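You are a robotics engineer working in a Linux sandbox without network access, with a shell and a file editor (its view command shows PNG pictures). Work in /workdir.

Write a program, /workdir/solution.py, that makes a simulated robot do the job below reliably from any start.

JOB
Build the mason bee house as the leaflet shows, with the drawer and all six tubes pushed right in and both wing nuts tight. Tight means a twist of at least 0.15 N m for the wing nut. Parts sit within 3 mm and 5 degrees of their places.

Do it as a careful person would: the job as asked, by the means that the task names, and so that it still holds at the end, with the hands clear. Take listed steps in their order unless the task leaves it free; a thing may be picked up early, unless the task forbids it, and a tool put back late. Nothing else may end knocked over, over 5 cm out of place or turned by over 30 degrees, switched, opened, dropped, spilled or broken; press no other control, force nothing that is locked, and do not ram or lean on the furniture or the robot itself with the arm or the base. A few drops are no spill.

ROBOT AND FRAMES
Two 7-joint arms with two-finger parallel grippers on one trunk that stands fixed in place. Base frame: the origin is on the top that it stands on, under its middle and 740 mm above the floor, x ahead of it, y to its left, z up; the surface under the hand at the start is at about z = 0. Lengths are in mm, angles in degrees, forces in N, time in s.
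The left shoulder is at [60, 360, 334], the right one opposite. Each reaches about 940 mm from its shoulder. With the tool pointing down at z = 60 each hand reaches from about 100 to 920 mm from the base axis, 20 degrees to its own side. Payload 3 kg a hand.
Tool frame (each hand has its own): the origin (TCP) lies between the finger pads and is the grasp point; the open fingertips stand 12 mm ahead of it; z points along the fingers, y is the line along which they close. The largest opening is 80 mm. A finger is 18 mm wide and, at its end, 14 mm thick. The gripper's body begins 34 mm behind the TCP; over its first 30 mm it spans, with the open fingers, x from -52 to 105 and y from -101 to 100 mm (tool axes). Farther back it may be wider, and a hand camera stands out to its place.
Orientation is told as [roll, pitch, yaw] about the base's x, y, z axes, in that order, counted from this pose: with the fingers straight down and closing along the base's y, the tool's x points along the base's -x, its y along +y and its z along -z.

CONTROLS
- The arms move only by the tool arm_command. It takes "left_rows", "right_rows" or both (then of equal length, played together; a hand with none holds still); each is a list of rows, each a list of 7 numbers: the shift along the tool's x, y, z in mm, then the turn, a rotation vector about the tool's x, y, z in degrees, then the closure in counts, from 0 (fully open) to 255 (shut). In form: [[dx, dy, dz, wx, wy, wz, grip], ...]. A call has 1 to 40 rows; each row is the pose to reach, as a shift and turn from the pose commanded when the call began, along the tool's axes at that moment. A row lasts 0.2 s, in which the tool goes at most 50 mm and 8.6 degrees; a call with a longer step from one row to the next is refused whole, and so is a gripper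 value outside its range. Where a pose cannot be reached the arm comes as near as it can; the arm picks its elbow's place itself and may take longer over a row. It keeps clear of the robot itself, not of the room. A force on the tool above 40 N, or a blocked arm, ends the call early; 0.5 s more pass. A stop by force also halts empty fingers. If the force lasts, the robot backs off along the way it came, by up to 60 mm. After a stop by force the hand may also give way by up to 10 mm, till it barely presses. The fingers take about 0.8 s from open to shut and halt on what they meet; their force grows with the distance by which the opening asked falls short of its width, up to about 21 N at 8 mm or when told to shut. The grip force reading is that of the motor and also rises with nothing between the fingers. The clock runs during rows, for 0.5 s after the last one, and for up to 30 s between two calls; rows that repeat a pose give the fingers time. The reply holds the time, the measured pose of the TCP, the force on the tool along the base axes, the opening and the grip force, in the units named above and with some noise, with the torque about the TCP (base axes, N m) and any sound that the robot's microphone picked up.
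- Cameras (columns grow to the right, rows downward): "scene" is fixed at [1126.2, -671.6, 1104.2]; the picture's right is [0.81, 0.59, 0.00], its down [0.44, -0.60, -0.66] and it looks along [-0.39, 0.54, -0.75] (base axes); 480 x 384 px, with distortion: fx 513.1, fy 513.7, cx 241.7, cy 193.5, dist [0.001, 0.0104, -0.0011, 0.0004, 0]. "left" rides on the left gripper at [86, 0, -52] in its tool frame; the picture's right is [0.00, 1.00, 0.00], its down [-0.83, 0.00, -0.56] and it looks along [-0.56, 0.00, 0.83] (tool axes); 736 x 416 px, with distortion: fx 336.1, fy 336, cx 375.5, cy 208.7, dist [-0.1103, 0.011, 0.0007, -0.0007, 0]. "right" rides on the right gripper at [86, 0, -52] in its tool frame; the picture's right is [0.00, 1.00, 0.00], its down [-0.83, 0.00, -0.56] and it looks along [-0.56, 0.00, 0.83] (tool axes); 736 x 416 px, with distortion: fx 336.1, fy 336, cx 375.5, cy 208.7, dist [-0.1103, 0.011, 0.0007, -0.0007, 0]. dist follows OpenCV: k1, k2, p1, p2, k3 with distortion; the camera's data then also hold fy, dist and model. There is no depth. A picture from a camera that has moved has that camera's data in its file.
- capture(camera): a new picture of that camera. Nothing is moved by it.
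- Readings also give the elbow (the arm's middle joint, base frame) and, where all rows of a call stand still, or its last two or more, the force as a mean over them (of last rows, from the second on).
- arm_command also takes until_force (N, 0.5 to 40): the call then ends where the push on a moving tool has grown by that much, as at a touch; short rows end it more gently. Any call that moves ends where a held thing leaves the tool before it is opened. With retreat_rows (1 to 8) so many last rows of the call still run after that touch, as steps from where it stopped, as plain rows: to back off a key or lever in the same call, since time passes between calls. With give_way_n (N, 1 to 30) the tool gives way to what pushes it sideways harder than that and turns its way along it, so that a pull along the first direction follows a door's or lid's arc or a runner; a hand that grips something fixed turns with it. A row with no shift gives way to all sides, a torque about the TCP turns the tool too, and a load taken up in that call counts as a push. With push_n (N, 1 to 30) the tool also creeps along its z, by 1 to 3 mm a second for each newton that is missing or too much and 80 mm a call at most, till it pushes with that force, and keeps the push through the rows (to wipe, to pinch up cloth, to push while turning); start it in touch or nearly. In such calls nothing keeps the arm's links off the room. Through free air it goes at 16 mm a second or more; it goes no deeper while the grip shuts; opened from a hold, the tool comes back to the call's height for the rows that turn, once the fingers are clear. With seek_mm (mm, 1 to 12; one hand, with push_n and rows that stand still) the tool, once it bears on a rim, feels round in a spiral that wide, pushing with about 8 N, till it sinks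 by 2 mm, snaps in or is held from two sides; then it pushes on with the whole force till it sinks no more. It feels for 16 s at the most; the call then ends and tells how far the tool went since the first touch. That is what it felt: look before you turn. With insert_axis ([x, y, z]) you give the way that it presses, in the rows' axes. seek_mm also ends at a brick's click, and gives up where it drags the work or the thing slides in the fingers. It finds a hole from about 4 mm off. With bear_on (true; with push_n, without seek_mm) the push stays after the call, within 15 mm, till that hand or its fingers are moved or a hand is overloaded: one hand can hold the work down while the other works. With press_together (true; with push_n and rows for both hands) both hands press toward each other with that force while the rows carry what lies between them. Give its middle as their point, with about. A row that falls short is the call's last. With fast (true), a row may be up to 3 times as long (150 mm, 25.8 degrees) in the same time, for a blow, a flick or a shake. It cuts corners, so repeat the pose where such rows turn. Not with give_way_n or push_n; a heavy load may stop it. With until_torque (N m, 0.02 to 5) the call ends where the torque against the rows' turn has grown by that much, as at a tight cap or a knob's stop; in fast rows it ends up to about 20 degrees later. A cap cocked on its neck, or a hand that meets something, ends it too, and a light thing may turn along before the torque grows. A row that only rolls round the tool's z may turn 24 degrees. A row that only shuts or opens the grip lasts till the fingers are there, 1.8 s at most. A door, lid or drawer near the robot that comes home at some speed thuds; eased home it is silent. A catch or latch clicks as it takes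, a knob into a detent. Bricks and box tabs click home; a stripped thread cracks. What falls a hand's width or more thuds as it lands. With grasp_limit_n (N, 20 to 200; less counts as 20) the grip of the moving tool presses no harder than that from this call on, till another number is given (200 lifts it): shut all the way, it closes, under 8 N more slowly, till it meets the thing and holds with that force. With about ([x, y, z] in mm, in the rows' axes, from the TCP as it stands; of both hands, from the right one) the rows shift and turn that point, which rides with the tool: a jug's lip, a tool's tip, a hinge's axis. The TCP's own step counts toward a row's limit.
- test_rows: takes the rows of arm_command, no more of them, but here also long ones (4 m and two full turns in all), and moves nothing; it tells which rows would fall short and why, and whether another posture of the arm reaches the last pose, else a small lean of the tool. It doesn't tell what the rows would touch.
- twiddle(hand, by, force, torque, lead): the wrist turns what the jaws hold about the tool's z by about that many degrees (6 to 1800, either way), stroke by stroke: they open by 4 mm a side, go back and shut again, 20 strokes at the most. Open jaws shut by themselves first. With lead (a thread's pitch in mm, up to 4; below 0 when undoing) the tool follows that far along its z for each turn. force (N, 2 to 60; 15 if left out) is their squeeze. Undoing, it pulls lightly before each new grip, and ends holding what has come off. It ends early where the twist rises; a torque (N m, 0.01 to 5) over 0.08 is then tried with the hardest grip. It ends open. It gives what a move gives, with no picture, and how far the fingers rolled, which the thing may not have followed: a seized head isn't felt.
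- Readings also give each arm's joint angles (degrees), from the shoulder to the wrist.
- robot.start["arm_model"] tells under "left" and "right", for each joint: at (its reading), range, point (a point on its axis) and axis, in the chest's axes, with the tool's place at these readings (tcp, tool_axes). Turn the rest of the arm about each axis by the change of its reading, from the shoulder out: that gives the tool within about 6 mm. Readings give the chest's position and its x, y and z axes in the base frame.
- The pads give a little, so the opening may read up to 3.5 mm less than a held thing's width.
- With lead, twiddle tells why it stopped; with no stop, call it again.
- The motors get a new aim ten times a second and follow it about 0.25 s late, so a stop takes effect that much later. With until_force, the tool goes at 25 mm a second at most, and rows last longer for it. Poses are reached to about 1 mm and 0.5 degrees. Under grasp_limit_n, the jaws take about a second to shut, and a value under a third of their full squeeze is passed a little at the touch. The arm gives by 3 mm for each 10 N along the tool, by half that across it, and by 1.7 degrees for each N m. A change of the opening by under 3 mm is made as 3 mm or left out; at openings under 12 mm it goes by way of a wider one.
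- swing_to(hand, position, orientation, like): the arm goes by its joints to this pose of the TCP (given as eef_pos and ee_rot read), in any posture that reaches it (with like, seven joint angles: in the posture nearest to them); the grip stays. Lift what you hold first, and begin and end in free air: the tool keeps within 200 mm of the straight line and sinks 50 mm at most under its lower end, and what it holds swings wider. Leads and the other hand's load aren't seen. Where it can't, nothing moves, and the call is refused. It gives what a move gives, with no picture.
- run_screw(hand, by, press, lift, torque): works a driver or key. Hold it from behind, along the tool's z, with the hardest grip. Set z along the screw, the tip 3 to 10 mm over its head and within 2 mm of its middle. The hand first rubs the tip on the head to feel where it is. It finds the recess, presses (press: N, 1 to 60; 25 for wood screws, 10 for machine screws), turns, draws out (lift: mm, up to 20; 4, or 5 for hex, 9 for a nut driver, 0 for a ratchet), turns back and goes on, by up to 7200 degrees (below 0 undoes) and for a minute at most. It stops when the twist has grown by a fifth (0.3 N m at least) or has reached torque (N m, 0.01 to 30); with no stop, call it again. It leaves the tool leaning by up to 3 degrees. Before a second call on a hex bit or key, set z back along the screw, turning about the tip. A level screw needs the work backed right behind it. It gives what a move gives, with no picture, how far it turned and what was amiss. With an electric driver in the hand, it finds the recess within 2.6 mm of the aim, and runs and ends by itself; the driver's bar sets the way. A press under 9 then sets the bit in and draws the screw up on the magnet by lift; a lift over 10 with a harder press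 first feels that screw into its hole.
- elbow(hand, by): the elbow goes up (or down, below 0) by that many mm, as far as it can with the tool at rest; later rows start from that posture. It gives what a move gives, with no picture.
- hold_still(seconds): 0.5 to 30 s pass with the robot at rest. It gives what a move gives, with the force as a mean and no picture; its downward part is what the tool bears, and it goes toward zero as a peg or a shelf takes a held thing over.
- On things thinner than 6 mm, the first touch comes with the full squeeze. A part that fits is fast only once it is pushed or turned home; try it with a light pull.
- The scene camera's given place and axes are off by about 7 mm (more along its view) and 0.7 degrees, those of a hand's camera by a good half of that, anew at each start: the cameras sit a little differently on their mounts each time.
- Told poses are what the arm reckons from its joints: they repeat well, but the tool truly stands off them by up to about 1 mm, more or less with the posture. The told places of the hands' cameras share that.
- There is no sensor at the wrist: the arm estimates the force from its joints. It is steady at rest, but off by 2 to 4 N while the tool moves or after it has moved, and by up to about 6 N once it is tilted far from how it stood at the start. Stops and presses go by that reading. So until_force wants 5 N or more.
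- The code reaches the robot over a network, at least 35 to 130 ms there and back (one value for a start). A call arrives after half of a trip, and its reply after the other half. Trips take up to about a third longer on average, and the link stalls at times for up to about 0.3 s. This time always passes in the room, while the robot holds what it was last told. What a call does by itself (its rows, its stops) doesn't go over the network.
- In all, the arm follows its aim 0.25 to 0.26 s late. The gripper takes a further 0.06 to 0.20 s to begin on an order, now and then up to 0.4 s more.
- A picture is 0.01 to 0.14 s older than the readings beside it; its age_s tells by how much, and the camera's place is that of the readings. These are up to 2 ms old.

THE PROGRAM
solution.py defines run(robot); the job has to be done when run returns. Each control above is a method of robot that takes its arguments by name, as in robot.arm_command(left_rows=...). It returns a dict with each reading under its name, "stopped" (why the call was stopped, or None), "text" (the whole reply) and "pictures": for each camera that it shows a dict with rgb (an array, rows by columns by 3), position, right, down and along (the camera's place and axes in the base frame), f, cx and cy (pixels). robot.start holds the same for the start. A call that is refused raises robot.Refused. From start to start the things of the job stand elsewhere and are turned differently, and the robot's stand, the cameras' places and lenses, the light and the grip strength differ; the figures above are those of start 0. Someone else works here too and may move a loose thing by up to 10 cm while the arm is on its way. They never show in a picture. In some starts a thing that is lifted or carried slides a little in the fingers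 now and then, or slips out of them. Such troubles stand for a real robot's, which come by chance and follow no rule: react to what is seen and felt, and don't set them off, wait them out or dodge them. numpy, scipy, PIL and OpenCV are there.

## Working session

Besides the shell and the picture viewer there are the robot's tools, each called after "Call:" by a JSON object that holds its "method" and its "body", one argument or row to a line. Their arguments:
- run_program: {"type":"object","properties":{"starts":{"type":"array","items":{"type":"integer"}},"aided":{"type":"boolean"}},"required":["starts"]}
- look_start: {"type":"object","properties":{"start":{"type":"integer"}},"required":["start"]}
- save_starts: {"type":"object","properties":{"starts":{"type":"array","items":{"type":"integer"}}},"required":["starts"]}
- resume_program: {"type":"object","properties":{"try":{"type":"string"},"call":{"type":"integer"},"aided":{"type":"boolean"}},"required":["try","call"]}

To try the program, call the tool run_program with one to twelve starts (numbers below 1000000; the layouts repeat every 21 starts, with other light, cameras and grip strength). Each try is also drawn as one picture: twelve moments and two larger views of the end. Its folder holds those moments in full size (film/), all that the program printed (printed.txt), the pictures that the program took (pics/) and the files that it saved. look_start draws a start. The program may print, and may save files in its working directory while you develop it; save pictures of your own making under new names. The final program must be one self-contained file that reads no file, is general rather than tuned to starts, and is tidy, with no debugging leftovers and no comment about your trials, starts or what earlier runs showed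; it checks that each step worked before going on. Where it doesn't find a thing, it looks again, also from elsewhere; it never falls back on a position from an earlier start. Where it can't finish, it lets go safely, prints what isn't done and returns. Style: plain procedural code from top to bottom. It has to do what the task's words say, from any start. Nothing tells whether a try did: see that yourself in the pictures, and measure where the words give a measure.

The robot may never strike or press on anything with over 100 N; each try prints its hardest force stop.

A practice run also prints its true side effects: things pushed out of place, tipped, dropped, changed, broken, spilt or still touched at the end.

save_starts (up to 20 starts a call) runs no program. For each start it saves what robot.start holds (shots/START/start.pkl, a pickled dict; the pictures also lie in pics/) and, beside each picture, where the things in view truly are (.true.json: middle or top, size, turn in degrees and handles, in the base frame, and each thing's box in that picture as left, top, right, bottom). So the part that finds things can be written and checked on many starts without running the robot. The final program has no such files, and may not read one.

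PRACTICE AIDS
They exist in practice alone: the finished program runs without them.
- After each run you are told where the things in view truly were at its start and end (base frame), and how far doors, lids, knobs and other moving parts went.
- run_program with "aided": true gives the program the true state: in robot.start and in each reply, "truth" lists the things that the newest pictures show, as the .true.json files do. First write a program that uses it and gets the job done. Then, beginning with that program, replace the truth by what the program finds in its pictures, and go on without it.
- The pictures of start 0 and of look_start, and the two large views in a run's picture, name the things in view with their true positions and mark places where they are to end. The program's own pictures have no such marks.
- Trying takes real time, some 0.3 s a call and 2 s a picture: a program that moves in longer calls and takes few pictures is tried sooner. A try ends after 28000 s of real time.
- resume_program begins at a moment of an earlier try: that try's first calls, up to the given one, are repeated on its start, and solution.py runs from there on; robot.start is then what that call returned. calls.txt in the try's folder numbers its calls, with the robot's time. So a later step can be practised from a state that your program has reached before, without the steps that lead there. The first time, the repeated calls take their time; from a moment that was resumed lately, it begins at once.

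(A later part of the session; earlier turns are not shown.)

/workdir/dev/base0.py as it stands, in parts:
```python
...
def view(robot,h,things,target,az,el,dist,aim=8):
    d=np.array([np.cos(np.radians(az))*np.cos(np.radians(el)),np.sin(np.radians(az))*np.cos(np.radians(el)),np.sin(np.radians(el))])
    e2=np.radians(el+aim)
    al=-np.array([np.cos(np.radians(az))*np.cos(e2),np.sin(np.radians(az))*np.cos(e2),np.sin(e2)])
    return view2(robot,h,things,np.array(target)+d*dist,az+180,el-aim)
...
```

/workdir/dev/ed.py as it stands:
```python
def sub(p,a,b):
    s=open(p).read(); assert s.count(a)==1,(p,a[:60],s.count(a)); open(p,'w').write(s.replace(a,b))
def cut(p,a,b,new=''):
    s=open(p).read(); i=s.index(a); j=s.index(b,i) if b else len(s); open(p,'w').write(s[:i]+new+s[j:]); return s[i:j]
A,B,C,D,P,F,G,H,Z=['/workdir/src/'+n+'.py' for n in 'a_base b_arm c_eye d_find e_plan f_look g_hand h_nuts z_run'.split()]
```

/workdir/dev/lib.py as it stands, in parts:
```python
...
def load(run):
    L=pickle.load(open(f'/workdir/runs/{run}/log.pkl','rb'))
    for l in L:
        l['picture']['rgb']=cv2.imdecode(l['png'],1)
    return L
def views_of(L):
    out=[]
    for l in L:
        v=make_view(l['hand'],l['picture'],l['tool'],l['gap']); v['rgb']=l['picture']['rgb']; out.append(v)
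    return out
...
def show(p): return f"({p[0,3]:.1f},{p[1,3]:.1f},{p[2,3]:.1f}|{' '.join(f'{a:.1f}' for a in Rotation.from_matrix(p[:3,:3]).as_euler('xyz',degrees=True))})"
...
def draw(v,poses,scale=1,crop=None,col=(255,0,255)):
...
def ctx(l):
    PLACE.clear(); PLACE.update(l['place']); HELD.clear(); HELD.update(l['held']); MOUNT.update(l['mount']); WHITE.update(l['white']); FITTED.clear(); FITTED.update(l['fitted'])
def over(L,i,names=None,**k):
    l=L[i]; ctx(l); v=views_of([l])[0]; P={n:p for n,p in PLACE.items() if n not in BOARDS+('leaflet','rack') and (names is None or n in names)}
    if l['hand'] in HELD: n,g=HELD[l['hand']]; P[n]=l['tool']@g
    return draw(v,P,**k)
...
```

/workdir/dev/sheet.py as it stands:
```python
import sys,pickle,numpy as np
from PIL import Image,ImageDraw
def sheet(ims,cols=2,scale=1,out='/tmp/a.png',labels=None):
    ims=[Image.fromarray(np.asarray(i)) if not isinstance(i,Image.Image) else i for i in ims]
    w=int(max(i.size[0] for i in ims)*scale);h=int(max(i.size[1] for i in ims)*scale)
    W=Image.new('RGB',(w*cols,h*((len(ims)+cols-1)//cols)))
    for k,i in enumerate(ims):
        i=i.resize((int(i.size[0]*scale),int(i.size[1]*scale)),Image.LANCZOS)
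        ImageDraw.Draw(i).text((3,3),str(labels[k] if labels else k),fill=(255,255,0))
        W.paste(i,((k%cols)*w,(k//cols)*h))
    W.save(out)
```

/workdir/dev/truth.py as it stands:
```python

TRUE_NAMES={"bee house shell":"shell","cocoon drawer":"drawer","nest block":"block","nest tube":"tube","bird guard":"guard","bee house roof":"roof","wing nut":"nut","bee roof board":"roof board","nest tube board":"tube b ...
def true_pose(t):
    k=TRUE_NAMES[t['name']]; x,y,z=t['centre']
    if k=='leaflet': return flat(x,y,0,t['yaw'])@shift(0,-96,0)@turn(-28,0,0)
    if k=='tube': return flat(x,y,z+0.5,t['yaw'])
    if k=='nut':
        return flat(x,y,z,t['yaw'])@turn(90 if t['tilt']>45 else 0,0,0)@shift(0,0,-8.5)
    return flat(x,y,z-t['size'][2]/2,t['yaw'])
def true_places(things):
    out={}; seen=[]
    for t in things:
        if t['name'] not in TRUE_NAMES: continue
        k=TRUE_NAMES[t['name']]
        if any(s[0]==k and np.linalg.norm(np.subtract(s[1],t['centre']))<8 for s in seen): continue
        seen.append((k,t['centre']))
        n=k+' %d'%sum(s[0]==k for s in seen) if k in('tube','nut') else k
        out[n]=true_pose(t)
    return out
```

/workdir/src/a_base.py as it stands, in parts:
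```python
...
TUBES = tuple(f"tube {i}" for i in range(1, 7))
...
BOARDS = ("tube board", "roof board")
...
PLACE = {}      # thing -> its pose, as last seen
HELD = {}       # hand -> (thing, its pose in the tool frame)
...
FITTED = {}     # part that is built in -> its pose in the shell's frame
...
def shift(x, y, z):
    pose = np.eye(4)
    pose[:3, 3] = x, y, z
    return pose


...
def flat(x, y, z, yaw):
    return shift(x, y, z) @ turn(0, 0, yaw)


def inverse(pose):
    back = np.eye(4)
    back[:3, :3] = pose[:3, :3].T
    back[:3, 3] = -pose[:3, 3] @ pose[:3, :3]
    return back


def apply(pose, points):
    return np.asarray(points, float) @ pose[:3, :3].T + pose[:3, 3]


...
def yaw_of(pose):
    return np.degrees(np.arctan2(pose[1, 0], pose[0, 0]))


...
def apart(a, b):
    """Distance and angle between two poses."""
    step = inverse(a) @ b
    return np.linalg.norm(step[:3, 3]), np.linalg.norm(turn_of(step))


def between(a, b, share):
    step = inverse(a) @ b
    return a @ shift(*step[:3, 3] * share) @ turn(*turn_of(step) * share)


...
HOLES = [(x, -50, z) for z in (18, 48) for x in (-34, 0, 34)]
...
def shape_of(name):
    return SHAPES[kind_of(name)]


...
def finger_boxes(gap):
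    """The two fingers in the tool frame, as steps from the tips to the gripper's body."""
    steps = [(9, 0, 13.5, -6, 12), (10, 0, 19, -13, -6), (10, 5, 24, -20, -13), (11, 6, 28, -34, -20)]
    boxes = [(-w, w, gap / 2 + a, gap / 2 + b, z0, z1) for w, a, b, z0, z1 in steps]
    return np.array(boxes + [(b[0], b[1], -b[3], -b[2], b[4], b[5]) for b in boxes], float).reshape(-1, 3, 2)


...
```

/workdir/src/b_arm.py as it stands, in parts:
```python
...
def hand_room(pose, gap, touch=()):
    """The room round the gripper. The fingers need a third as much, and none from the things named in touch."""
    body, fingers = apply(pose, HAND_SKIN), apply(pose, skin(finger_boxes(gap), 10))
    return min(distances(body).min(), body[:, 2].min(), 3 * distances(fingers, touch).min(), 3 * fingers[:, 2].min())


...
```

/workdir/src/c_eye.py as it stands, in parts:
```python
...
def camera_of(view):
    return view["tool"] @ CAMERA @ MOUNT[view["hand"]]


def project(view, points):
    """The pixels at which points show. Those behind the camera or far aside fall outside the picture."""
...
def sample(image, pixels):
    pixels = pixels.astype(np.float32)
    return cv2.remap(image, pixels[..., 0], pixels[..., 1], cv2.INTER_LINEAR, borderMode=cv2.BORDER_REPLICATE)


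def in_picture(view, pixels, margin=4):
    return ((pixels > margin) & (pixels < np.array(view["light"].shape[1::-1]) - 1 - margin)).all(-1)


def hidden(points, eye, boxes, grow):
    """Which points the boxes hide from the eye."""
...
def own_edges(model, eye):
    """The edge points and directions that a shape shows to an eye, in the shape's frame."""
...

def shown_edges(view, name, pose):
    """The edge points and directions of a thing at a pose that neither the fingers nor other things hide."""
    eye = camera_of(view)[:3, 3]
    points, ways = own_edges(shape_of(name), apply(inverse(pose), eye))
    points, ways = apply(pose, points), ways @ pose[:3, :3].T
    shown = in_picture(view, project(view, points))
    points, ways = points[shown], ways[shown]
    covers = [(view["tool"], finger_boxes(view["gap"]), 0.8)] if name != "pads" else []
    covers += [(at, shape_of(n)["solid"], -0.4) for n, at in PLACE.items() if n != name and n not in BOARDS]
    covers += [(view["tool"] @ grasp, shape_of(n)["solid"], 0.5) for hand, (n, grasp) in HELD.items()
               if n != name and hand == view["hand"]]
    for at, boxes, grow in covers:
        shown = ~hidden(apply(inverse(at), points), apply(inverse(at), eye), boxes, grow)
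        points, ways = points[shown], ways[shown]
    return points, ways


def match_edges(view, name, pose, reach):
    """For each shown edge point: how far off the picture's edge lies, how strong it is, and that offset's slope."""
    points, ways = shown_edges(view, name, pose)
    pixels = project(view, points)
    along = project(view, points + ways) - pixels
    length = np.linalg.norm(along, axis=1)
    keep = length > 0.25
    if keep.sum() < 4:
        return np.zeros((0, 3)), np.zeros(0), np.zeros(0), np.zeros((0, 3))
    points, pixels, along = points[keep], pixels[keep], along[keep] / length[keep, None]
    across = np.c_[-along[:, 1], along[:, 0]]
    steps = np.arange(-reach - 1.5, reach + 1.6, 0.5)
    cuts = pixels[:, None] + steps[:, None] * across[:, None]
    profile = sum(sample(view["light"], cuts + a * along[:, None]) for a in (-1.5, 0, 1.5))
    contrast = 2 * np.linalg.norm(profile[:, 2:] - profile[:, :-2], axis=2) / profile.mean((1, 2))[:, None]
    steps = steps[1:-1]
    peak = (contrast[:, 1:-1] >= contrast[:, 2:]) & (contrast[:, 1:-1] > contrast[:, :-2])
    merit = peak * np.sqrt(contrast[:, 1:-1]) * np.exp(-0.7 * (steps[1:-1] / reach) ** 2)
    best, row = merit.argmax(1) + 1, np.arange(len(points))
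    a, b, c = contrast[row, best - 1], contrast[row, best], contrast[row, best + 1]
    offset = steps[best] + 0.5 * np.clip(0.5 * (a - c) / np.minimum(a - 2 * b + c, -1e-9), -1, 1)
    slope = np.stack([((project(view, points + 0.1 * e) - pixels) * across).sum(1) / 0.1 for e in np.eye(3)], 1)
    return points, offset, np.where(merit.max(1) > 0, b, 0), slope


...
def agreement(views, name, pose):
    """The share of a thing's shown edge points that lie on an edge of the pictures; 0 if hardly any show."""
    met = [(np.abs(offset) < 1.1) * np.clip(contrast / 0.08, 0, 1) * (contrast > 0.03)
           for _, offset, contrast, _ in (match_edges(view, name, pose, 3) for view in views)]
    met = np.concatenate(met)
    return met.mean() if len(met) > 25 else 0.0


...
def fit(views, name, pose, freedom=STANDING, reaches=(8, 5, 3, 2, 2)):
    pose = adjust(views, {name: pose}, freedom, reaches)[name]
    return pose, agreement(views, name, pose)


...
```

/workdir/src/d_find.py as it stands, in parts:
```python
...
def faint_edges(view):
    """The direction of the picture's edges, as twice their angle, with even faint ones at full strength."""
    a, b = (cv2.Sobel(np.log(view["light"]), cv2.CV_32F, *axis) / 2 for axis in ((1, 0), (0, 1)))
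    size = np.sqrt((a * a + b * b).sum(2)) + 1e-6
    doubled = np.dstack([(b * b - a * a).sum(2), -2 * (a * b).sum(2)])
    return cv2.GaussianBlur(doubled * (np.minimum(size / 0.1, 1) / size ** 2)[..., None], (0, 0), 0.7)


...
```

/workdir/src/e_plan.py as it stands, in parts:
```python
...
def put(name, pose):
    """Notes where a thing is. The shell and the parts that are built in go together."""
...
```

```bash
cd /workdir && cat > dev/o_tube.py <<'EOF'
exec(open('/workdir/dev/lib.py').read())
import re,os
rows=[]
for d in sorted(sum([glob.glob(f'/workdir/runs/{r}_*') for r in sys.argv[1:]],[])):
    L=pickle.load(open(d+'/log.pkl','rb')); txt=open(d+'/full.txt').read().split('\n')
    for k,t in enumerate(TUBES):
        ids=[i for i,l in enumerate(L) if any(n==t for n,_ in l['held'].values())]
        if len(ids)<4: continue
        h=L[ids[0]]['hand']; g0=L[ids[0]]['held'][h][1]; g1=L[ids[1]]['held'][h][1]
        i=ids[3]; l=L[i]
        hole=l['place']['block']@shift(*HOLES[k])
        ok=len(ids)==4
        def tip(g): return apply(l['tool']@g,(0,60,0))
        tv=apply(inverse(hole),tip(l['held'][h][1])); tk=apply(inverse(hole),tip(g0))
        if abs(tv[1]-8)>3: continue
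        z0=47.7+HOLES[k][2]
        rows.append((tip(g0)[2]-z0,f"{d[-8:]} {t} {'ok  ' if ok else 'MISS'} kin z {tip(g0)[2]-z0:5.1f} first {tip(g1)[2]-z0:5.1f} vis z {tip(l['held'][h][1])[2]-z0:5.1f} hole z {hole[2,3]-z0:4.1f} | x kin {tk[0]:4.1f} vis {tv[0]:4.1f}"))
for _,r in sorted(rows): print(r)
EOF
python3 dev/o_tube.py 038 039
```

```text
start103 tube 4 MISS kin z  -3.0 first  -4.2 vis z  -1.6 hole z -1.7 | x kin -0.6 vis -0.3
start107 tube 3 MISS kin z  -2.9 first  -3.1 vis z  -0.9 hole z -1.1 | x kin -0.0 vis -0.1
_start31 tube 1 ok   kin z  -2.8 first  -3.4 vis z  -0.9 hole z -0.2 | x kin -0.4 vis -0.3
_start47 tube 1 MISS kin z  -2.7 first  -3.4 vis z  -1.4 hole z -1.1 | x kin -0.5 vis -0.2
start107 tube 5 MISS kin z  -2.4 first  -3.4 vis z  -0.2 hole z -0.8 | x kin  0.5 vis -0.0
start103 tube 2 ok   kin z  -2.4 first  -2.9 vis z  -1.2 hole z -1.2 | x kin -1.1 vis -0.6
start101 tube 6 ok   kin z  -2.3 first  -6.0 vis z  -2.2 hole z -1.2 | x kin  0.0 vis  0.1
start103 tube 6 MISS kin z  -2.3 first  -2.6 vis z  -0.7 hole z -1.3 | x kin  1.1 vis  0.9
_start31 tube 4 MISS kin z  -2.3 first  -1.9 vis z   0.6 hole z -0.4 | x kin -0.2 vis -0.0
_start46 tube 1 ok   kin z  -2.2 first  -1.7 vis z  -0.5 hole z -0.4 | x kin -0.7 vis -0.3
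_start46 tube 2 ok   kin z  -2.2 first  -1.0 vis z  -0.8 hole z -0.7 | x kin -0.9 vis -0.3
start107 tube 1 ok   kin z  -2.1 first  -3.7 vis z  -0.5 hole z -0.8 | x kin  0.1 vis -0.1
_start31 tube 2 ok   kin z  -2.0 first  -3.0 vis z  -0.8 hole z -0.4 | x kin  1.0 vis  0.6
_start31 tube 5 ok   kin z  -1.8 first  -1.2 vis z  -0.3 hole z -0.4 | x kin -0.4 vis -0.2
start103 tube 1 ok   kin z  -1.7 first  -3.0 vis z  -1.2 hole z -1.2 | x kin -0.8 vis -0.6
_start44 tube 6 MISS kin z  -1.6 first  -2.4 vis z  -0.6 hole z -1.0 | x kin  1.0 vis  0.7
_start44 tube 5 ok   kin z  -1.5 first  -2.0 vis z  -1.0 hole z -1.4 | x kin  0.0 vis  0.3
start103 tube 5 ok   kin z  -1.5 first  -2.2 vis z  -0.8 hole z -1.1 | x kin  0.8 vis  1.0
_start44 tube 3 ok   kin z  -1.5 first  -2.0 vis z  -0.7 hole z -1.1 | x kin -0.1 vis -0.1
_start31 tube 3 ok   kin z  -1.3 first  -2.0 vis z  -0.6 hole z -0.8 | x kin  0.1 vis  0.3
_start47 tube 3 ok   kin z  -1.2 first  -1.9 vis z  -1.0 hole z -1.0 | x kin  0.3 vis  0.2
start101 tube 4 ok   kin z  -1.2 first  -2.5 vis z  -1.3 hole z -1.9 | x kin -0.3 vis -0.1
_start46 tube 3 ok   kin z  -1.1 first  -1.3 vis z  -0.2 hole z -0.9 | x kin -0.3 vis  0.3
_start47 tube 5 ok   kin z  -1.1 first  -1.9 vis z  -1.1 hole z -1.0 | x kin -0.3 vis  0.1
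start104 tube 4 ok   kin z  -0.9 first  -1.5 vis z  -0.7 hole z -1.3 | x kin -0.1 vis -0.0
_start47 tube 4 MISS kin z  -0.9 first  -2.6 vis z  -0.8 hole z -1.2 | x kin -0.2 vis -0.4
_start31 tube 6 ok   kin z  -0.9 first  -3.2 vis z  -0.4 hole z  0.0 | x kin  0.5 vis  0.6
start105 tube 1 ok   kin z  -0.9 first  -1.8 vis z  -0.4 hole z -1.2 | x kin -0.1 vis  0.2
start104 tube 5 ok   kin z  -0.9 first  -1.9 vis z  -0.2 hole z -1.0 | x kin -0.8 vis -0.6
start101 tube 1 ok   kin z  -0.8 first  -1.9 vis z  -1.1 hole z -0.9 | x kin  0.9 vis  0.7
start104 tube 1 ok   kin z  -0.8 first  -1.7 vis z  -1.0 hole z -0.8 | x kin -1.4 vis -0.6
start103 tube 3 ok   kin z  -0.7 first  -1.8 vis z  -0.7 hole z -1.7 | x kin -0.9 vis -0.5
start107 tube 2 ok   kin z  -0.6 first  -2.2 vis z  -0.3 hole z -1.0 | x kin -0.4 vis -0.2
start101 tube 5 ok   kin z  -0.6 first  -1.7 vis z  -1.0 hole z -1.4 | x kin -0.1 vis -0.2
start101 tube 3 ok   kin z  -0.5 first  -2.0 vis z  -1.5 hole z -1.7 | x kin -0.7 vis -0.4
_start47 tube 2 ok   kin z  -0.3 first  -1.4 vis z  -0.5 hole z -1.1 | x kin -0.2 vis -0.1
_start44 tube 2 ok   kin z  -0.3 first  -1.3 vis z  -0.9 hole z -1.2 | x kin  0.3 vis  0.3
start107 tube 4 MISS kin z  -0.2 first  -0.6 vis z   1.4 hole z -0.2 | x kin -0.3 vis -0.3
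_start47 tube 6 MISS kin z  -0.1 first  -1.6 vis z  -0.3 hole z -1.2 | x kin -0.7 vis -0.0
start104 tube 6 ok   kin z   0.3 first  -2.0 vis z  -0.4 hole z -1.0 | x kin  0.1 vis  0.4
start104 tube 3 ok   kin z   0.3 first  -0.8 vis z  -0.2 hole z -0.8 | x kin -0.7 vis -0.7
start101 tube 2 ok   kin z   0.6 first  -1.9 vis z  -1.5 hole z -1.7 | x kin  0.0 vis  0.0
start104 tube 2 ok   kin z   0.9 first  -0.1 vis z   0.4 hole z -0.9 | x kin  0.1 vis  0.1
_start44 tube 1 ok   kin z   3.6 first   2.8 vis z  -1.1 hole z -1.4 | x kin  1.1 vis  0.3
_start44 tube 4 ok   kin z   4.5 first   3.9 vis z  -0.2 hole z -0.9 | x kin -0.6 vis -0.4
start107 tube 6 MISS kin z  26.5 first  -0.6 vis z  -0.0 hole z -0.4 | x kin  2.4 vis  1.6
_start46 tube 4 MISS kin z  68.0 first  68.1 vis z  -0.4 hole z -0.7 | x kin -0.0 vis -0.3
```

```bash
cd /workdir && cat > /tmp/t1.py <<'EOF'
exec(open('/workdir/dev/lib.py').read())
ims=[]
for run,i in (('039_start107',54),('039_start100',17),('039_start100',19),('039_start107',43)):
    L=load(run); ctx(L[i]); v=views_of([L[i]])[0]; P0=PLACE['shell']; P0=flat(*P0[:2,3],0,yaw_of(P0))
    for fr in ((10,10,.3,.3,.3,10),(10,10,.02,.02,.02,10)):
        for re_ in ((12,8,5,3,2,2),(6,4,3,2,2)):
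            p,s=fit([v],'shell',P0,fr,re_); print(run,i,fr[2],re_[0],show(inverse(P0)@p),round(s,2))
    ims.append(draw(v,{'shell':p}))
sheet(ims,2)
EOF
python3 /tmp/t1.py
```

```text
039_start107 54 0.3 12 (3.0,2.9,-0.2|0.1 -0.0 -2.8) 0.47
039_start107 54 0.3 6 (3.1,2.9,-0.2|0.1 -0.0 -3.0) 0.46
039_start107 54 0.02 12 (3.0,2.9,-0.0|0.0 -0.0 -3.1) 0.46
039_start107 54 0.02 6 (3.0,2.9,-0.0|0.0 -0.0 -3.1) 0.46
039_start100 17 0.3 12 (-0.5,-0.6,-0.0|-0.1 0.1 0.4) 0.74
039_start100 17 0.3 6 (-0.5,-0.6,-0.0|-0.1 0.1 0.4) 0.76
039_start100 17 0.02 12 (-0.3,-0.5,-0.0|-0.0 0.0 0.3) 0.76
039_start100 17 0.02 6 (-0.3,-0.5,-0.0|-0.0 0.0 0.3) 0.76
039_start100 19 0.3 12 (-1.3,0.4,0.1|0.0 0.5 0.3) 0.41
039_start100 19 0.3 6 (-1.2,0.6,0.1|0.1 0.4 0.4) 0.39
039_start100 19 0.02 12 (-2.2,0.8,0.0|-0.0 0.0 0.9) 0.35
039_start100 19 0.02 6 (-1.5,0.4,-0.0|0.0 0.0 0.5) 0.32
039_start107 43 0.3 12 (1.0,2.0,-0.0|0.4 -0.4 1.0) 0.43
039_start107 43 0.3 6 (-0.3,1.6,-0.2|0.1 0.3 0.5) 0.38
039_start107 43 0.02 12 (1.2,1.8,-0.0|0.0 -0.0 0.7) 0.4
039_start107 43 0.02 6 (0.2,1.3,-0.0|-0.0 0.0 0.3) 0.41
```

View /tmp/a.png

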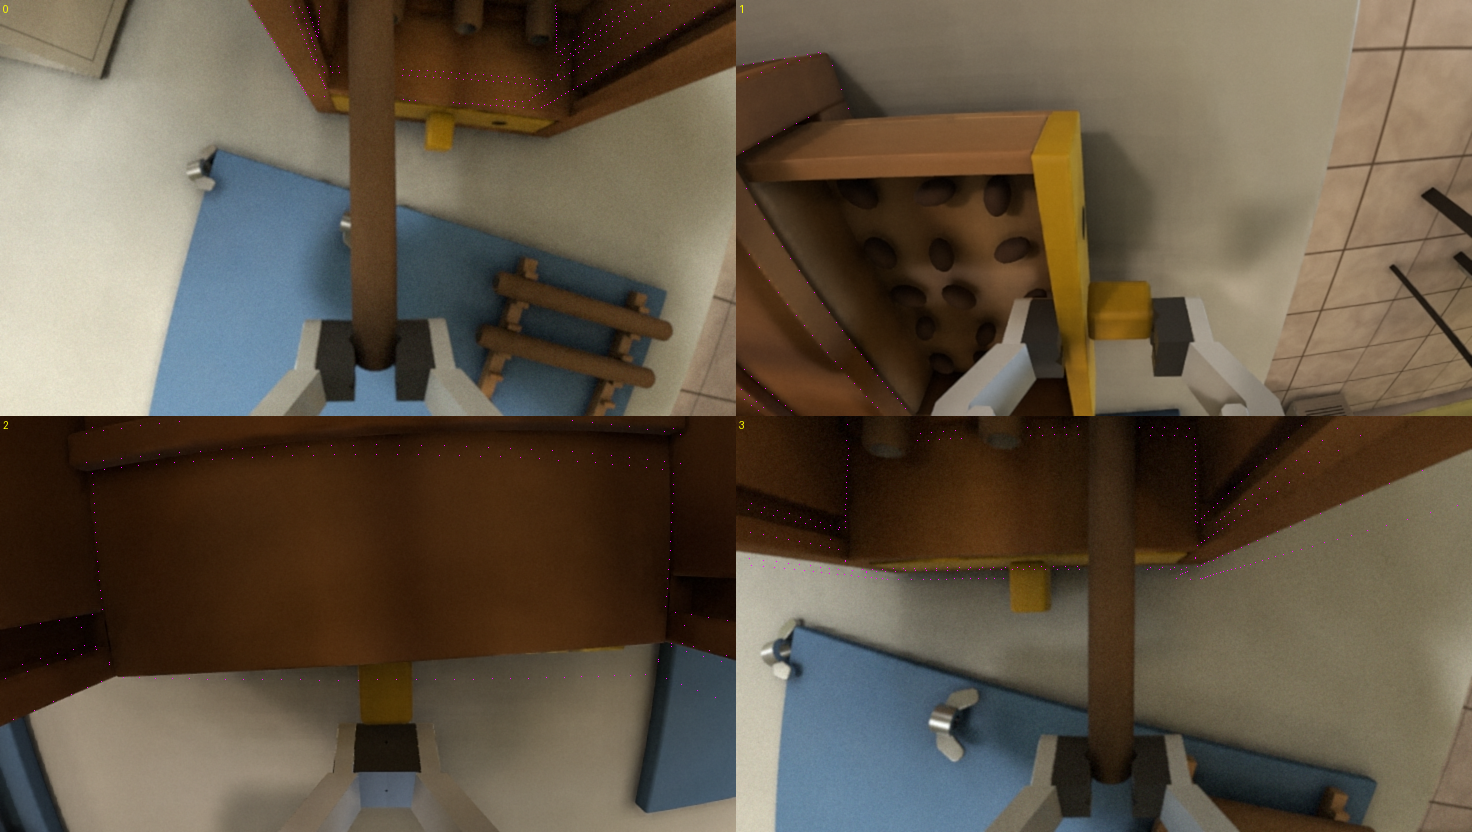

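```bash
cd /workdir && cat > /tmp/t1.py <<'EOF'
exec(open('/workdir/dev/lib.py').read())
L=load('039_start107')
for i in (46,47,49,50,51,52,53,54): print(i,show(L[i]['place']['shell']),show(L[i]['tool']))
ctx(L[54]); v=views_of([L[54]])[0]; P0=PLACE['shell']
best=[]
for dx in (-6,0,6):
  for dy in (-8,-4,0,4):
    for a in (-4,0,4):
        p,s=fit([v],'shell',P0@flat(dx,dy,0,a),(10,10,.02,.02,.02,10),(8,5,3,2,2)); best.append((round(s,2),show(inverse(P0)@p),p))
best.sort(key=lambda e:-e[0]); print([b[:2] for b in best[:12]])
sheet([draw(v,{'shell':P0,'drawer':PLACE['drawer']},2,(240,0,400,200)),draw(v,{'shell':best[0][2]},2,(240,0,400,200)),over(L,51),over(L,50)],2)
EOF
python3 /tmp/t1.py
```

```text
46 (483.2,-80.5,-1.4|0.3 -0.1 16.7) (557.3,-208.6,69.2|179.8 -31.5 107.3)
47 (480.8,-75.2,-0.8|-0.1 0.3 18.1) (572.5,-244.9,91.7|-179.4 -31.8 108.0)
49 (480.3,-75.5,-0.9|-0.0 0.1 18.1) (556.8,-200.2,70.8|-179.7 -31.8 108.3)
50 (480.6,-75.6,-0.7|-0.1 0.6 18.1) (550.2,-175.7,70.4|-179.5 -32.3 108.3)
51 (480.6,-75.6,-0.7|-0.1 0.6 18.1) (530.8,-131.2,62.2|-178.4 -58.4 106.5)
52 (481.6,-75.4,-0.1|-0.3 -0.1 17.8) (691.0,-308.7,79.4|-179.7 -33.3 179.9)
53 (481.6,-75.4,-0.1|-0.3 -0.1 17.8) (693.2,-308.5,55.2|-179.7 -33.4 179.4)
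54 (481.6,-75.4,-0.1|-0.3 -0.1 17.8) (507.2,-267.2,120.1|179.9 -33.6 107.7)
[(np.float32(0.53), '(6.2,-4.9,-0.0|0.0 -0.0 -0.6)'), (np.float32(0.52), '(-2.7,7.7,0.0|0.0 -0.0 1.4)'), (np.float32(0.51), '(6.7,-3.8,0.0|0.0 -0.0 -2.4)'), (np.float32(0.49), '(5.3,-7.6,-0.0|0.0 -0.0 3.0)'), (np.float32(0.48), '(1.6,-1.1,0.0|0.0 -0.0 2.6)'), (np.float32(0.48), '(0.7,4.6,-0.0|0.0 -0.0 -1.0)'), (np.float32(0.48), '(7.6,-5.7,0.0|0.0 -0.0 -2.0)'), (np.float32(0.47), '(1.6,-1.0,0.0|0.0 -0.0 2.6)'), (np.float32(0.46), '(3.3,2.6,-0.0|0.0 0.0 -3.4)'), (np.float32(0.46), '(7.2,-6.5,-0.0|0.0 0.0 2.9)'), (np.float32(0.44), '(3.3,2.6,-0.0|0.0 -0.0 -3.5)'), (np.float32(0.43), '(4.3,4.4,-0.0|0.0 -0.0 -8.1)')]
```

View /tmp/a.png

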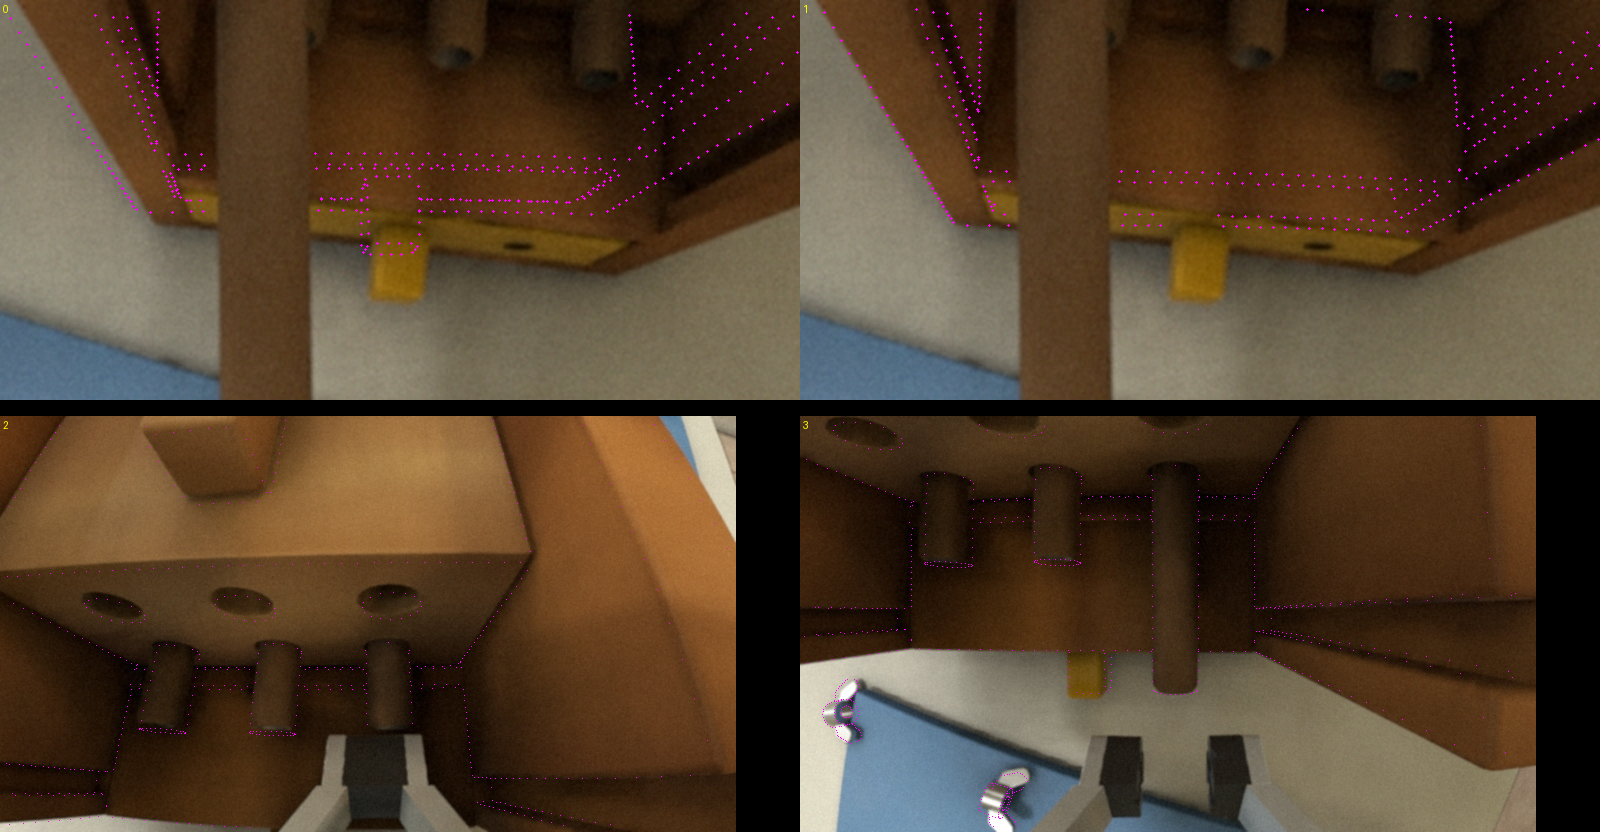

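```bash
cd /workdir && awk '{n=substr($1,2)+0} n>=340 && n<=368' runs/039_start107/moves.txt | cut -c1-200; cat > /tmp/t1.py <<'EOF'
exec(open('/workdir/dev/lib.py').read())
L=load('039_start107')
sheet([over(L,52),over(L,53)],2)
ctx(L[52]); a=L[51]['tool']; a=shift(*-25*PLACE['shell'][:3,1])@a; b=L[52]['tool']
for s in np.linspace(0,0.5,21):
    p=between(a,b,s); print(round(s,2),show(inverse(PLACE['shell'])@p),round(hand_room(p,19),1))
EOF
python3 /tmp/t1.py
```

```text
c341 arm_c r True [550.5, -175.9, 70.4] [-0.5, 32.3, -71.7] q[6, 26, 8, 126, 46, 41, 46] F[-2.3, -0.6, 2.6] g0.0  []
c342 arm_c r True [545.9, -176.4, 62.1] [-0.9, 58.3, -72.8] q[-7, 36, 13, 120, 58, 62, 31] F[-1.4, -1.2, 4.2] g0.0  []
c343 arm_c r True [531.2, -131.5, 62.2] [-1.7, 58.4, -73.4] q[-4, 35, 16, 121, 62, 58, 32] F[-1.9, -1.8, 3.1] g0.0  []
c346 arm_c r True [538.2, -153.0, 62.1] [-1.5, 58.6, -73.2] q[-6, 36, 14, 120, 60, 60, 31] F[-1.5, 0.3, 8.7] g0.0  []
c347 arm_c r True [540.0, -155.1, 62.1] [-1.2, 58.6, -72.9] q[-6, 36, 14, 120, 60, 60, 31] F[-1.3, 0.6, 7.5] g19.0  []
c348 arm_c r True [691.1, -308.3, 79.1] [-0.5, 33.3, 0.0] q[2, 56, 3, 68, 0, 90, 5] F[-0.8, 0.0, 2.4] g19.0  []
c351 arm_c r True [693.3, -308.9, 52.5] [0.1, 33.0, 0.1] q[2, 59, 3, 67, 0, 88, 4] F[-0.4, 0.0, 3.9] g19.0  []
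c353 arm_c r True [693.3, -308.9, 53.1] [0.1, 32.9, 0.1] q[2, 58, 3, 67, 0, 88, 4] F[-0.3, 0.0, 3.9] g19.0  []
c355 arm_c r True [693.4, -308.9, 52.2] [0.1, 32.9, 0.1] q[2, 59, 3, 67, 0, 88, 4] F[-0.3, -0.1, 3.6] g19.0  []
c357 arm_c r True [693.2, -308.8, 25.8] [0.1, 33.0, -0.4] q[2, 62, 3, 66, 0, 86, 5] F[-0.8, -0.3, 3.5] g19.0  []
c358 arm_c r True [693.2, -308.8, 25.8] [-0.3, 33.4, -0.6] q[2, 62, 3, 65, 0, 87, 5] F[-0.9, -0.7, 3.4] g11.6  []
c359 arm_c r True [693.1, -308.5, 55.4] [-0.3, 33.4, -0.6] q[2, 59, 3, 66, 0, 88, 5] F[-1.4, -0.5, 1.1] g11.6  []
c362 arm_c r True [506.9, -267.2, 120.1] [0.1, 33.6, -72.4] q[-2, 13, 5, 138, 44, 48, 40] F[-0.1, -0.8, 2.3] g11.6  []
c365 arm_c r True [514.2, -255.1, 101.3] [0.1, 32.0, -67.6] q[0, 17, 6, 135, 41, 47, 39] F[-0.7, -0.6, 2.4] g11.6  []
c366 arm_c r True [501.0, -224.7, 101.3] [0.1, 32.0, -67.7] q[2, 16, 8, 137, 44, 44, 40] F[0.7, -2.4, 2.2] g11.6  []
c368 arm_c r True [501.2, -223.3, 101.8] [-0.5, 31.9, -67.3] q[2, 16, 8, 137, 43, 45, 41] F[-0.1, -2.0, 3.4] g11.6  []
0.0 (29.9,-93.5,61.9|-178.2 -58.7 88.5) 16.2
0.02 (32.3,-98.3,62.3|-179.0 -58.2 91.0) 19.0
0.05 (34.8,-103.2,62.7|-179.7 -57.6 93.4) 18.0
0.08 (37.2,-108.0,63.1|179.6 -57.0 95.7) 15.1
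0.1 (39.7,-112.8,63.5|178.9 -56.5 98.1) 14.3
0.12 (42.1,-117.6,63.9|178.3 -55.9 100.3) 14.8
0.15 (44.6,-122.5,64.3|177.8 -55.3 102.5) 15.8
0.18 (47.1,-127.3,64.7|177.3 -54.7 104.7) 16.9
0.2 (49.5,-132.1,65.1|176.9 -54.0 106.9) 18.0
0.22 (52.0,-136.9,65.5|176.5 -53.4 109.0) 19.4
0.25 (54.4,-141.8,65.9|176.1 -52.8 111.0) 20.6
0.28 (56.9,-146.6,66.3|175.8 -52.1 113.0) 22.1
0.3 (59.3,-151.4,66.7|175.6 -51.5 115.0) 23.2
0.32 (61.8,-156.3,67.1|175.3 -50.8 117.0) 23.8
0.35 (64.2,-161.1,67.5|175.1 -50.1 118.9) 24.9
0.38 (66.7,-165.9,67.9|175.0 -49.5 120.8) 26.1
0.4 (69.2,-170.7,68.3|174.9 -48.8 122.7) 27.3
0.43 (71.6,-175.6,68.7|174.8 -48.1 124.5) 28.5
0.45 (74.1,-180.4,69.1|174.7 -47.5 126.3) 29.7
0.48 (76.5,-185.2,69.5|174.7 -46.8 128.1) 30.9
0.5 (79.0,-190.0,69.9|174.7 -46.1 129.9) 32.4
```

```bash
cd /workdir && cat > /tmp/e5.py <<'EOF'
exec(open('/workdir/dev/ed.py').read())
cut(C,"def shown_edges(","def match_edges(",'''def shown_edges(view, name, pose):
    """The edge points and directions of a thing at a pose that neither the fingers nor other things hide.

    The shell comes with the parts that are built in.
    """
    eye = camera_of(view)[:3, 3]
    group = {name: pose, **{part: pose @ local for part, local in FITTED.items() if name == "shell"}}
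    edges = []
    for owner, (part, at) in enumerate(group.items()):
        points, ways = own_edges(shape_of(part), apply(inverse(at), eye))
        edges.append(np.c_[apply(at, points), ways @ at[:3, :3].T, np.full(len(points), owner)])
    edges = np.vstack(edges)
    edges = edges[in_picture(view, project(view, edges[:, :3]))]
    covers = [(view["tool"], finger_boxes(view["gap"]), 0.8, -1)] if name != "pads" else []
    covers += [(at, shape_of(n)["solid"], -0.4, owner) for owner, (n, at) in enumerate(group.items()) if len(group) > 1]
    covers += [(at, shape_of(n)["solid"], -0.4, -1) for n, at in PLACE.items() if n not in group and n not in BOARDS]
    covers += [(view["tool"] @ grasp, shape_of(n)["solid"], 0.5, -1) for hand, (n, grasp) in HELD.items()
               if n != name and hand == view["hand"]]
    for at, boxes, grow, owner in covers:
        back = inverse(at)
        edges = edges[(edges[:, 6] == owner) | ~hidden(apply(back, edges[:, :3]), apply(back, eye), boxes, grow)]
    return edges[:, :3], edges[:, 3:6]


''')
EOF
python3 /tmp/e5.py; cat > dev/o_shell.py <<'EOF'
exec(open('/workdir/dev/lib.py').read())
import re
rng=np.random.default_rng(0)
PIN=(10,10,.02,.02,.02,10)
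def oriented(v,name,p):
    pts,ways=shown_edges(v,name,p); px=project(v,pts); a=2*np.arctan2(*(project(v,pts+ways)-px).T[::-1])
    return (sample(v['faint'],px[None])[0]*np.c_[np.cos(a),np.sin(a)]).sum(1).mean() if len(pts)>25 else 0
for run in sys.argv[1:]:
    L=load(run); txt=open(f'/workdir/runs/{run}/full.txt').read()
    ids=[int(m) for m in re.findall(r'v(\d+) shell \(',txt)]
    for i in ids[1::3]:
        if i+1>=len(L) or i>56 and '107' in run: continue
        ctx(L[i]); v=views_of([L[i]])[0]; v['faint']=faint_edges(v); T=L[i+1]['place']['shell']; T=flat(*T[:2,3],0,yaw_of(T)); put('shell',T)
        t=time.time(); T2,s=fit([v],'shell',T,PIN,(5,3,2,2)); dt=time.time()-t; F=dict(FITTED); o=oriented(v,'shell',T2)
        FITTED.clear(); s1=agreement([v],'shell',T2); FITTED.update(F)
        al=[];conv=0
        for k in range(6):
            a=rng.uniform(0,6.3); r=rng.uniform(6,16); S=T@flat(r*np.cos(a),r*np.sin(a),0,rng.uniform(-5,5))
            p,sa=fit([v],'shell',S,PIN,(12,8,5,3,2,2))
            if apart(p,T2)[0]>2.5 or apart(p,T2)[1]>1.5: al.append((sa,oriented(v,'shell',p)))
            else: conv+=1
        al=np.array(al+[(0,0)])
        print(f"{run[-3:]} v{i} {str(list(L[i]['held'].values())[0][0]) if L[i]['held'] else '-':7s} {show(inverse(T)@T2):32s} true {s1:.2f} {s:.2f} o{o:.2f} | alias {al[:,0].max():.2f} o{al[:,1].max():.2f} conv {conv} {dt:.2f}s",flush=True)
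EOF
(timeout 560 python3 dev/o_shell.py 039_start107 039_start100 039_start105 > /tmp/p1.txt & timeout 560 python3 dev/o_shell.py 039_start103 > /tmp/p2.txt; wait); cat /tmp/p1.txt /tmp/p2.txt
```

```text
107 v13 drawer  (-3.1,-0.2,-0.0|0.0 0.0 0.3)     true 0.89 0.89 o0.79 | alias 0.88 o0.72 conv 0 0.02s
107 v17 -       (-0.6,-0.3,-0.0|-0.0 -0.0 0.6)   true 0.12 0.12 o0.02 | alias 0.23 o0.16 conv 0 0.05s
107 v22 block   (0.5,-0.1,0.0|-0.0 0.0 0.1)      true 0.82 0.82 o0.70 | alias 0.47 o0.28 conv 1 0.05s
107 v27 tube 1  (-0.2,-0.2,-0.0|0.0 0.0 0.1)     true 0.72 0.71 o0.74 | alias 0.48 o0.47 conv 0 0.04s
107 v31 -       (0.1,0.3,0.0|-0.0 -0.0 -0.1)     true 0.69 0.60 o0.55 | alias 0.35 o0.18 conv 0 0.06s
107 v36 tube 2  (0.1,-0.3,-0.0|0.0 0.0 -0.1)     true 0.71 0.67 o0.62 | alias 0.41 o0.30 conv 0 0.06s
107 v42 tube 3  (-0.4,-0.2,-0.0|-0.0 -0.0 0.1)   true 0.68 0.65 o0.57 | alias 0.41 o0.30 conv 0 0.05s
107 v45 tube 3  (-0.7,-0.5,-0.0|-0.0 -0.0 -0.2)  true 0.63 0.57 o0.56 | alias 0.44 o0.39 conv 0 0.05s
107 v48 tube 3  (0.1,-0.1,-0.0|-0.0 -0.0 -0.1)   true 0.62 0.52 o0.56 | alias 0.47 o0.32 conv 0 0.05s
107 v54 tube 4  (-0.5,0.1,0.0|0.0 -0.0 0.3)      true 0.47 0.42 o0.18 | alias 0.37 o0.16 conv 0 0.05s
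100 v16 drawer  (-0.1,-0.8,-0.0|0.0 0.0 0.1)     true 0.80 0.80 o0.83 | alias 0.53 o0.56 conv 3 0.03s
100 v21 -       (-0.0,0.1,-0.0|0.0 -0.0 -0.0)    true 0.68 0.68 o0.74 | alias 0.42 o0.28 conv 0 0.03s
100 v24 -       (0.1,-0.2,0.0|0.0 0.0 -0.0)      true 0.90 0.90 o0.88 | alias 0.47 o0.59 conv 1 0.06s
105 v11 -       (-0.3,-0.1,0.0|-0.0 -0.0 0.1)    true 0.84 0.84 o0.88 | alias 0.44 o0.45 conv 0 0.04s
105 v16 drawer  (0.0,-1.2,-0.0|0.0 0.0 0.1)      true 0.72 0.72 o0.90 | alias 0.57 o0.71 conv 0 0.03s
105 v20 -       (-0.0,0.2,-0.0|0.0 0.0 0.0)      true 0.95 0.95 o0.90 | alias 0.49 o0.44 conv 0 0.06s
105 v25 block   (0.5,0.0,-0.0|-0.0 0.0 0.0)      true 0.81 0.81 o0.80 | alias 0.62 o0.62 conv 0 0.12s
105 v30 tube 1  (-0.2,-0.1,-0.0|0.0 0.0 0.1)     true 0.70 0.72 o0.78 | alias 0.36 o0.47 conv 0 0.05s
105 v34 -       (0.4,0.2,0.0|-0.0 -0.0 -0.1)     true 0.80 0.86 o0.82 | alias 0.44 o0.52 conv 2 0.09s
103 v11 -       (0.1,0.0,-0.0|-0.0 0.0 -0.0)     true 0.92 0.92 o0.88 | alias 0.58 o0.52 conv 1 0.04s
103 v16 drawer  (-0.3,-0.0,0.0|-0.0 0.0 0.1)     true 0.83 0.83 o0.82 | alias 0.76 o0.69 conv 0 0.02s
103 v22 block   (0.1,0.2,-0.0|-0.0 0.0 -0.0)     true 0.86 0.86 o0.88 | alias 0.47 o0.59 conv 1 0.06s
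103 v27 tube 1  (0.3,-0.3,-0.0|0.0 0.0 0.1)      true 0.82 0.84 o0.78 | alias 0.45 o0.37 conv 0 0.04s
103 v31 -       (-0.6,0.2,-0.0|-0.0 0.0 0.1)     true 0.71 0.56 o0.51 | alias 0.42 o0.20 conv 0 0.06s
103 v36 tube 2  (0.4,-0.2,-0.0|0.0 -0.0 0.0)     true 0.69 0.72 o0.65 | alias 0.42 o0.31 conv 0 0.05s
103 v42 tube 3  (0.3,-0.3,-0.0|0.0 -0.0 -0.2)    true 0.68 0.66 o0.67 | alias 0.43 o0.31 conv 0 0.05s
103 v48 tube 4  (0.0,-0.5,-0.0|0.0 0.0 0.2)      true 0.76 0.80 o0.72 | alias 0.58 o0.43 conv 0 0.05s
103 v51 tube 4  (-0.0,-0.5,-0.0|0.0 0.0 0.2)     true 0.77 0.80 o0.74 | alias 0.59 o0.45 conv 1 0.05s
103 v54 tube 4  (0.1,-0.5,-0.0|-0.0 0.0 0.3)     true 0.83 0.85 o0.72 | alias 0.59 o0.47 conv 0 0.06s
103 v58 -       (0.5,0.0,-0.0|-0.0 0.0 -0.0)     true 0.78 0.64 o0.48 | alias 0.40 o0.19 conv 0 0.08s
103 v63 tube 5  (0.2,-0.1,-0.0|-0.0 0.0 0.0)     true 0.77 0.72 o0.65 | alias 0.54 o0.40 conv 0 0.07s
103 v69 tube 6  (0.2,-0.2,-0.0|0.0 -0.0 -0.0)    true 0.71 0.68 o0.65 | alias 0.48 o0.38 conv 0 0.06s
103 v72 tube 6  (0.7,-0.1,-0.0|-0.0 -0.0 0.0)    true 0.71 0.68 o0.66 | alias 0.46 o0.31 conv 0 0.14s
103 v76 -       (0.3,-0.0,-0.0|-0.0 0.0 -0.2)    true 0.82 0.70 o0.62 | alias 0.51 o0.44 conv 1 0.10s
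103 v81 guard   (-0.1,0.3,0.0|-0.0 -0.0 0.0)     true 0.89 0.69 o0.70 | alias 0.56 o0.46 conv 0 0.11s
```

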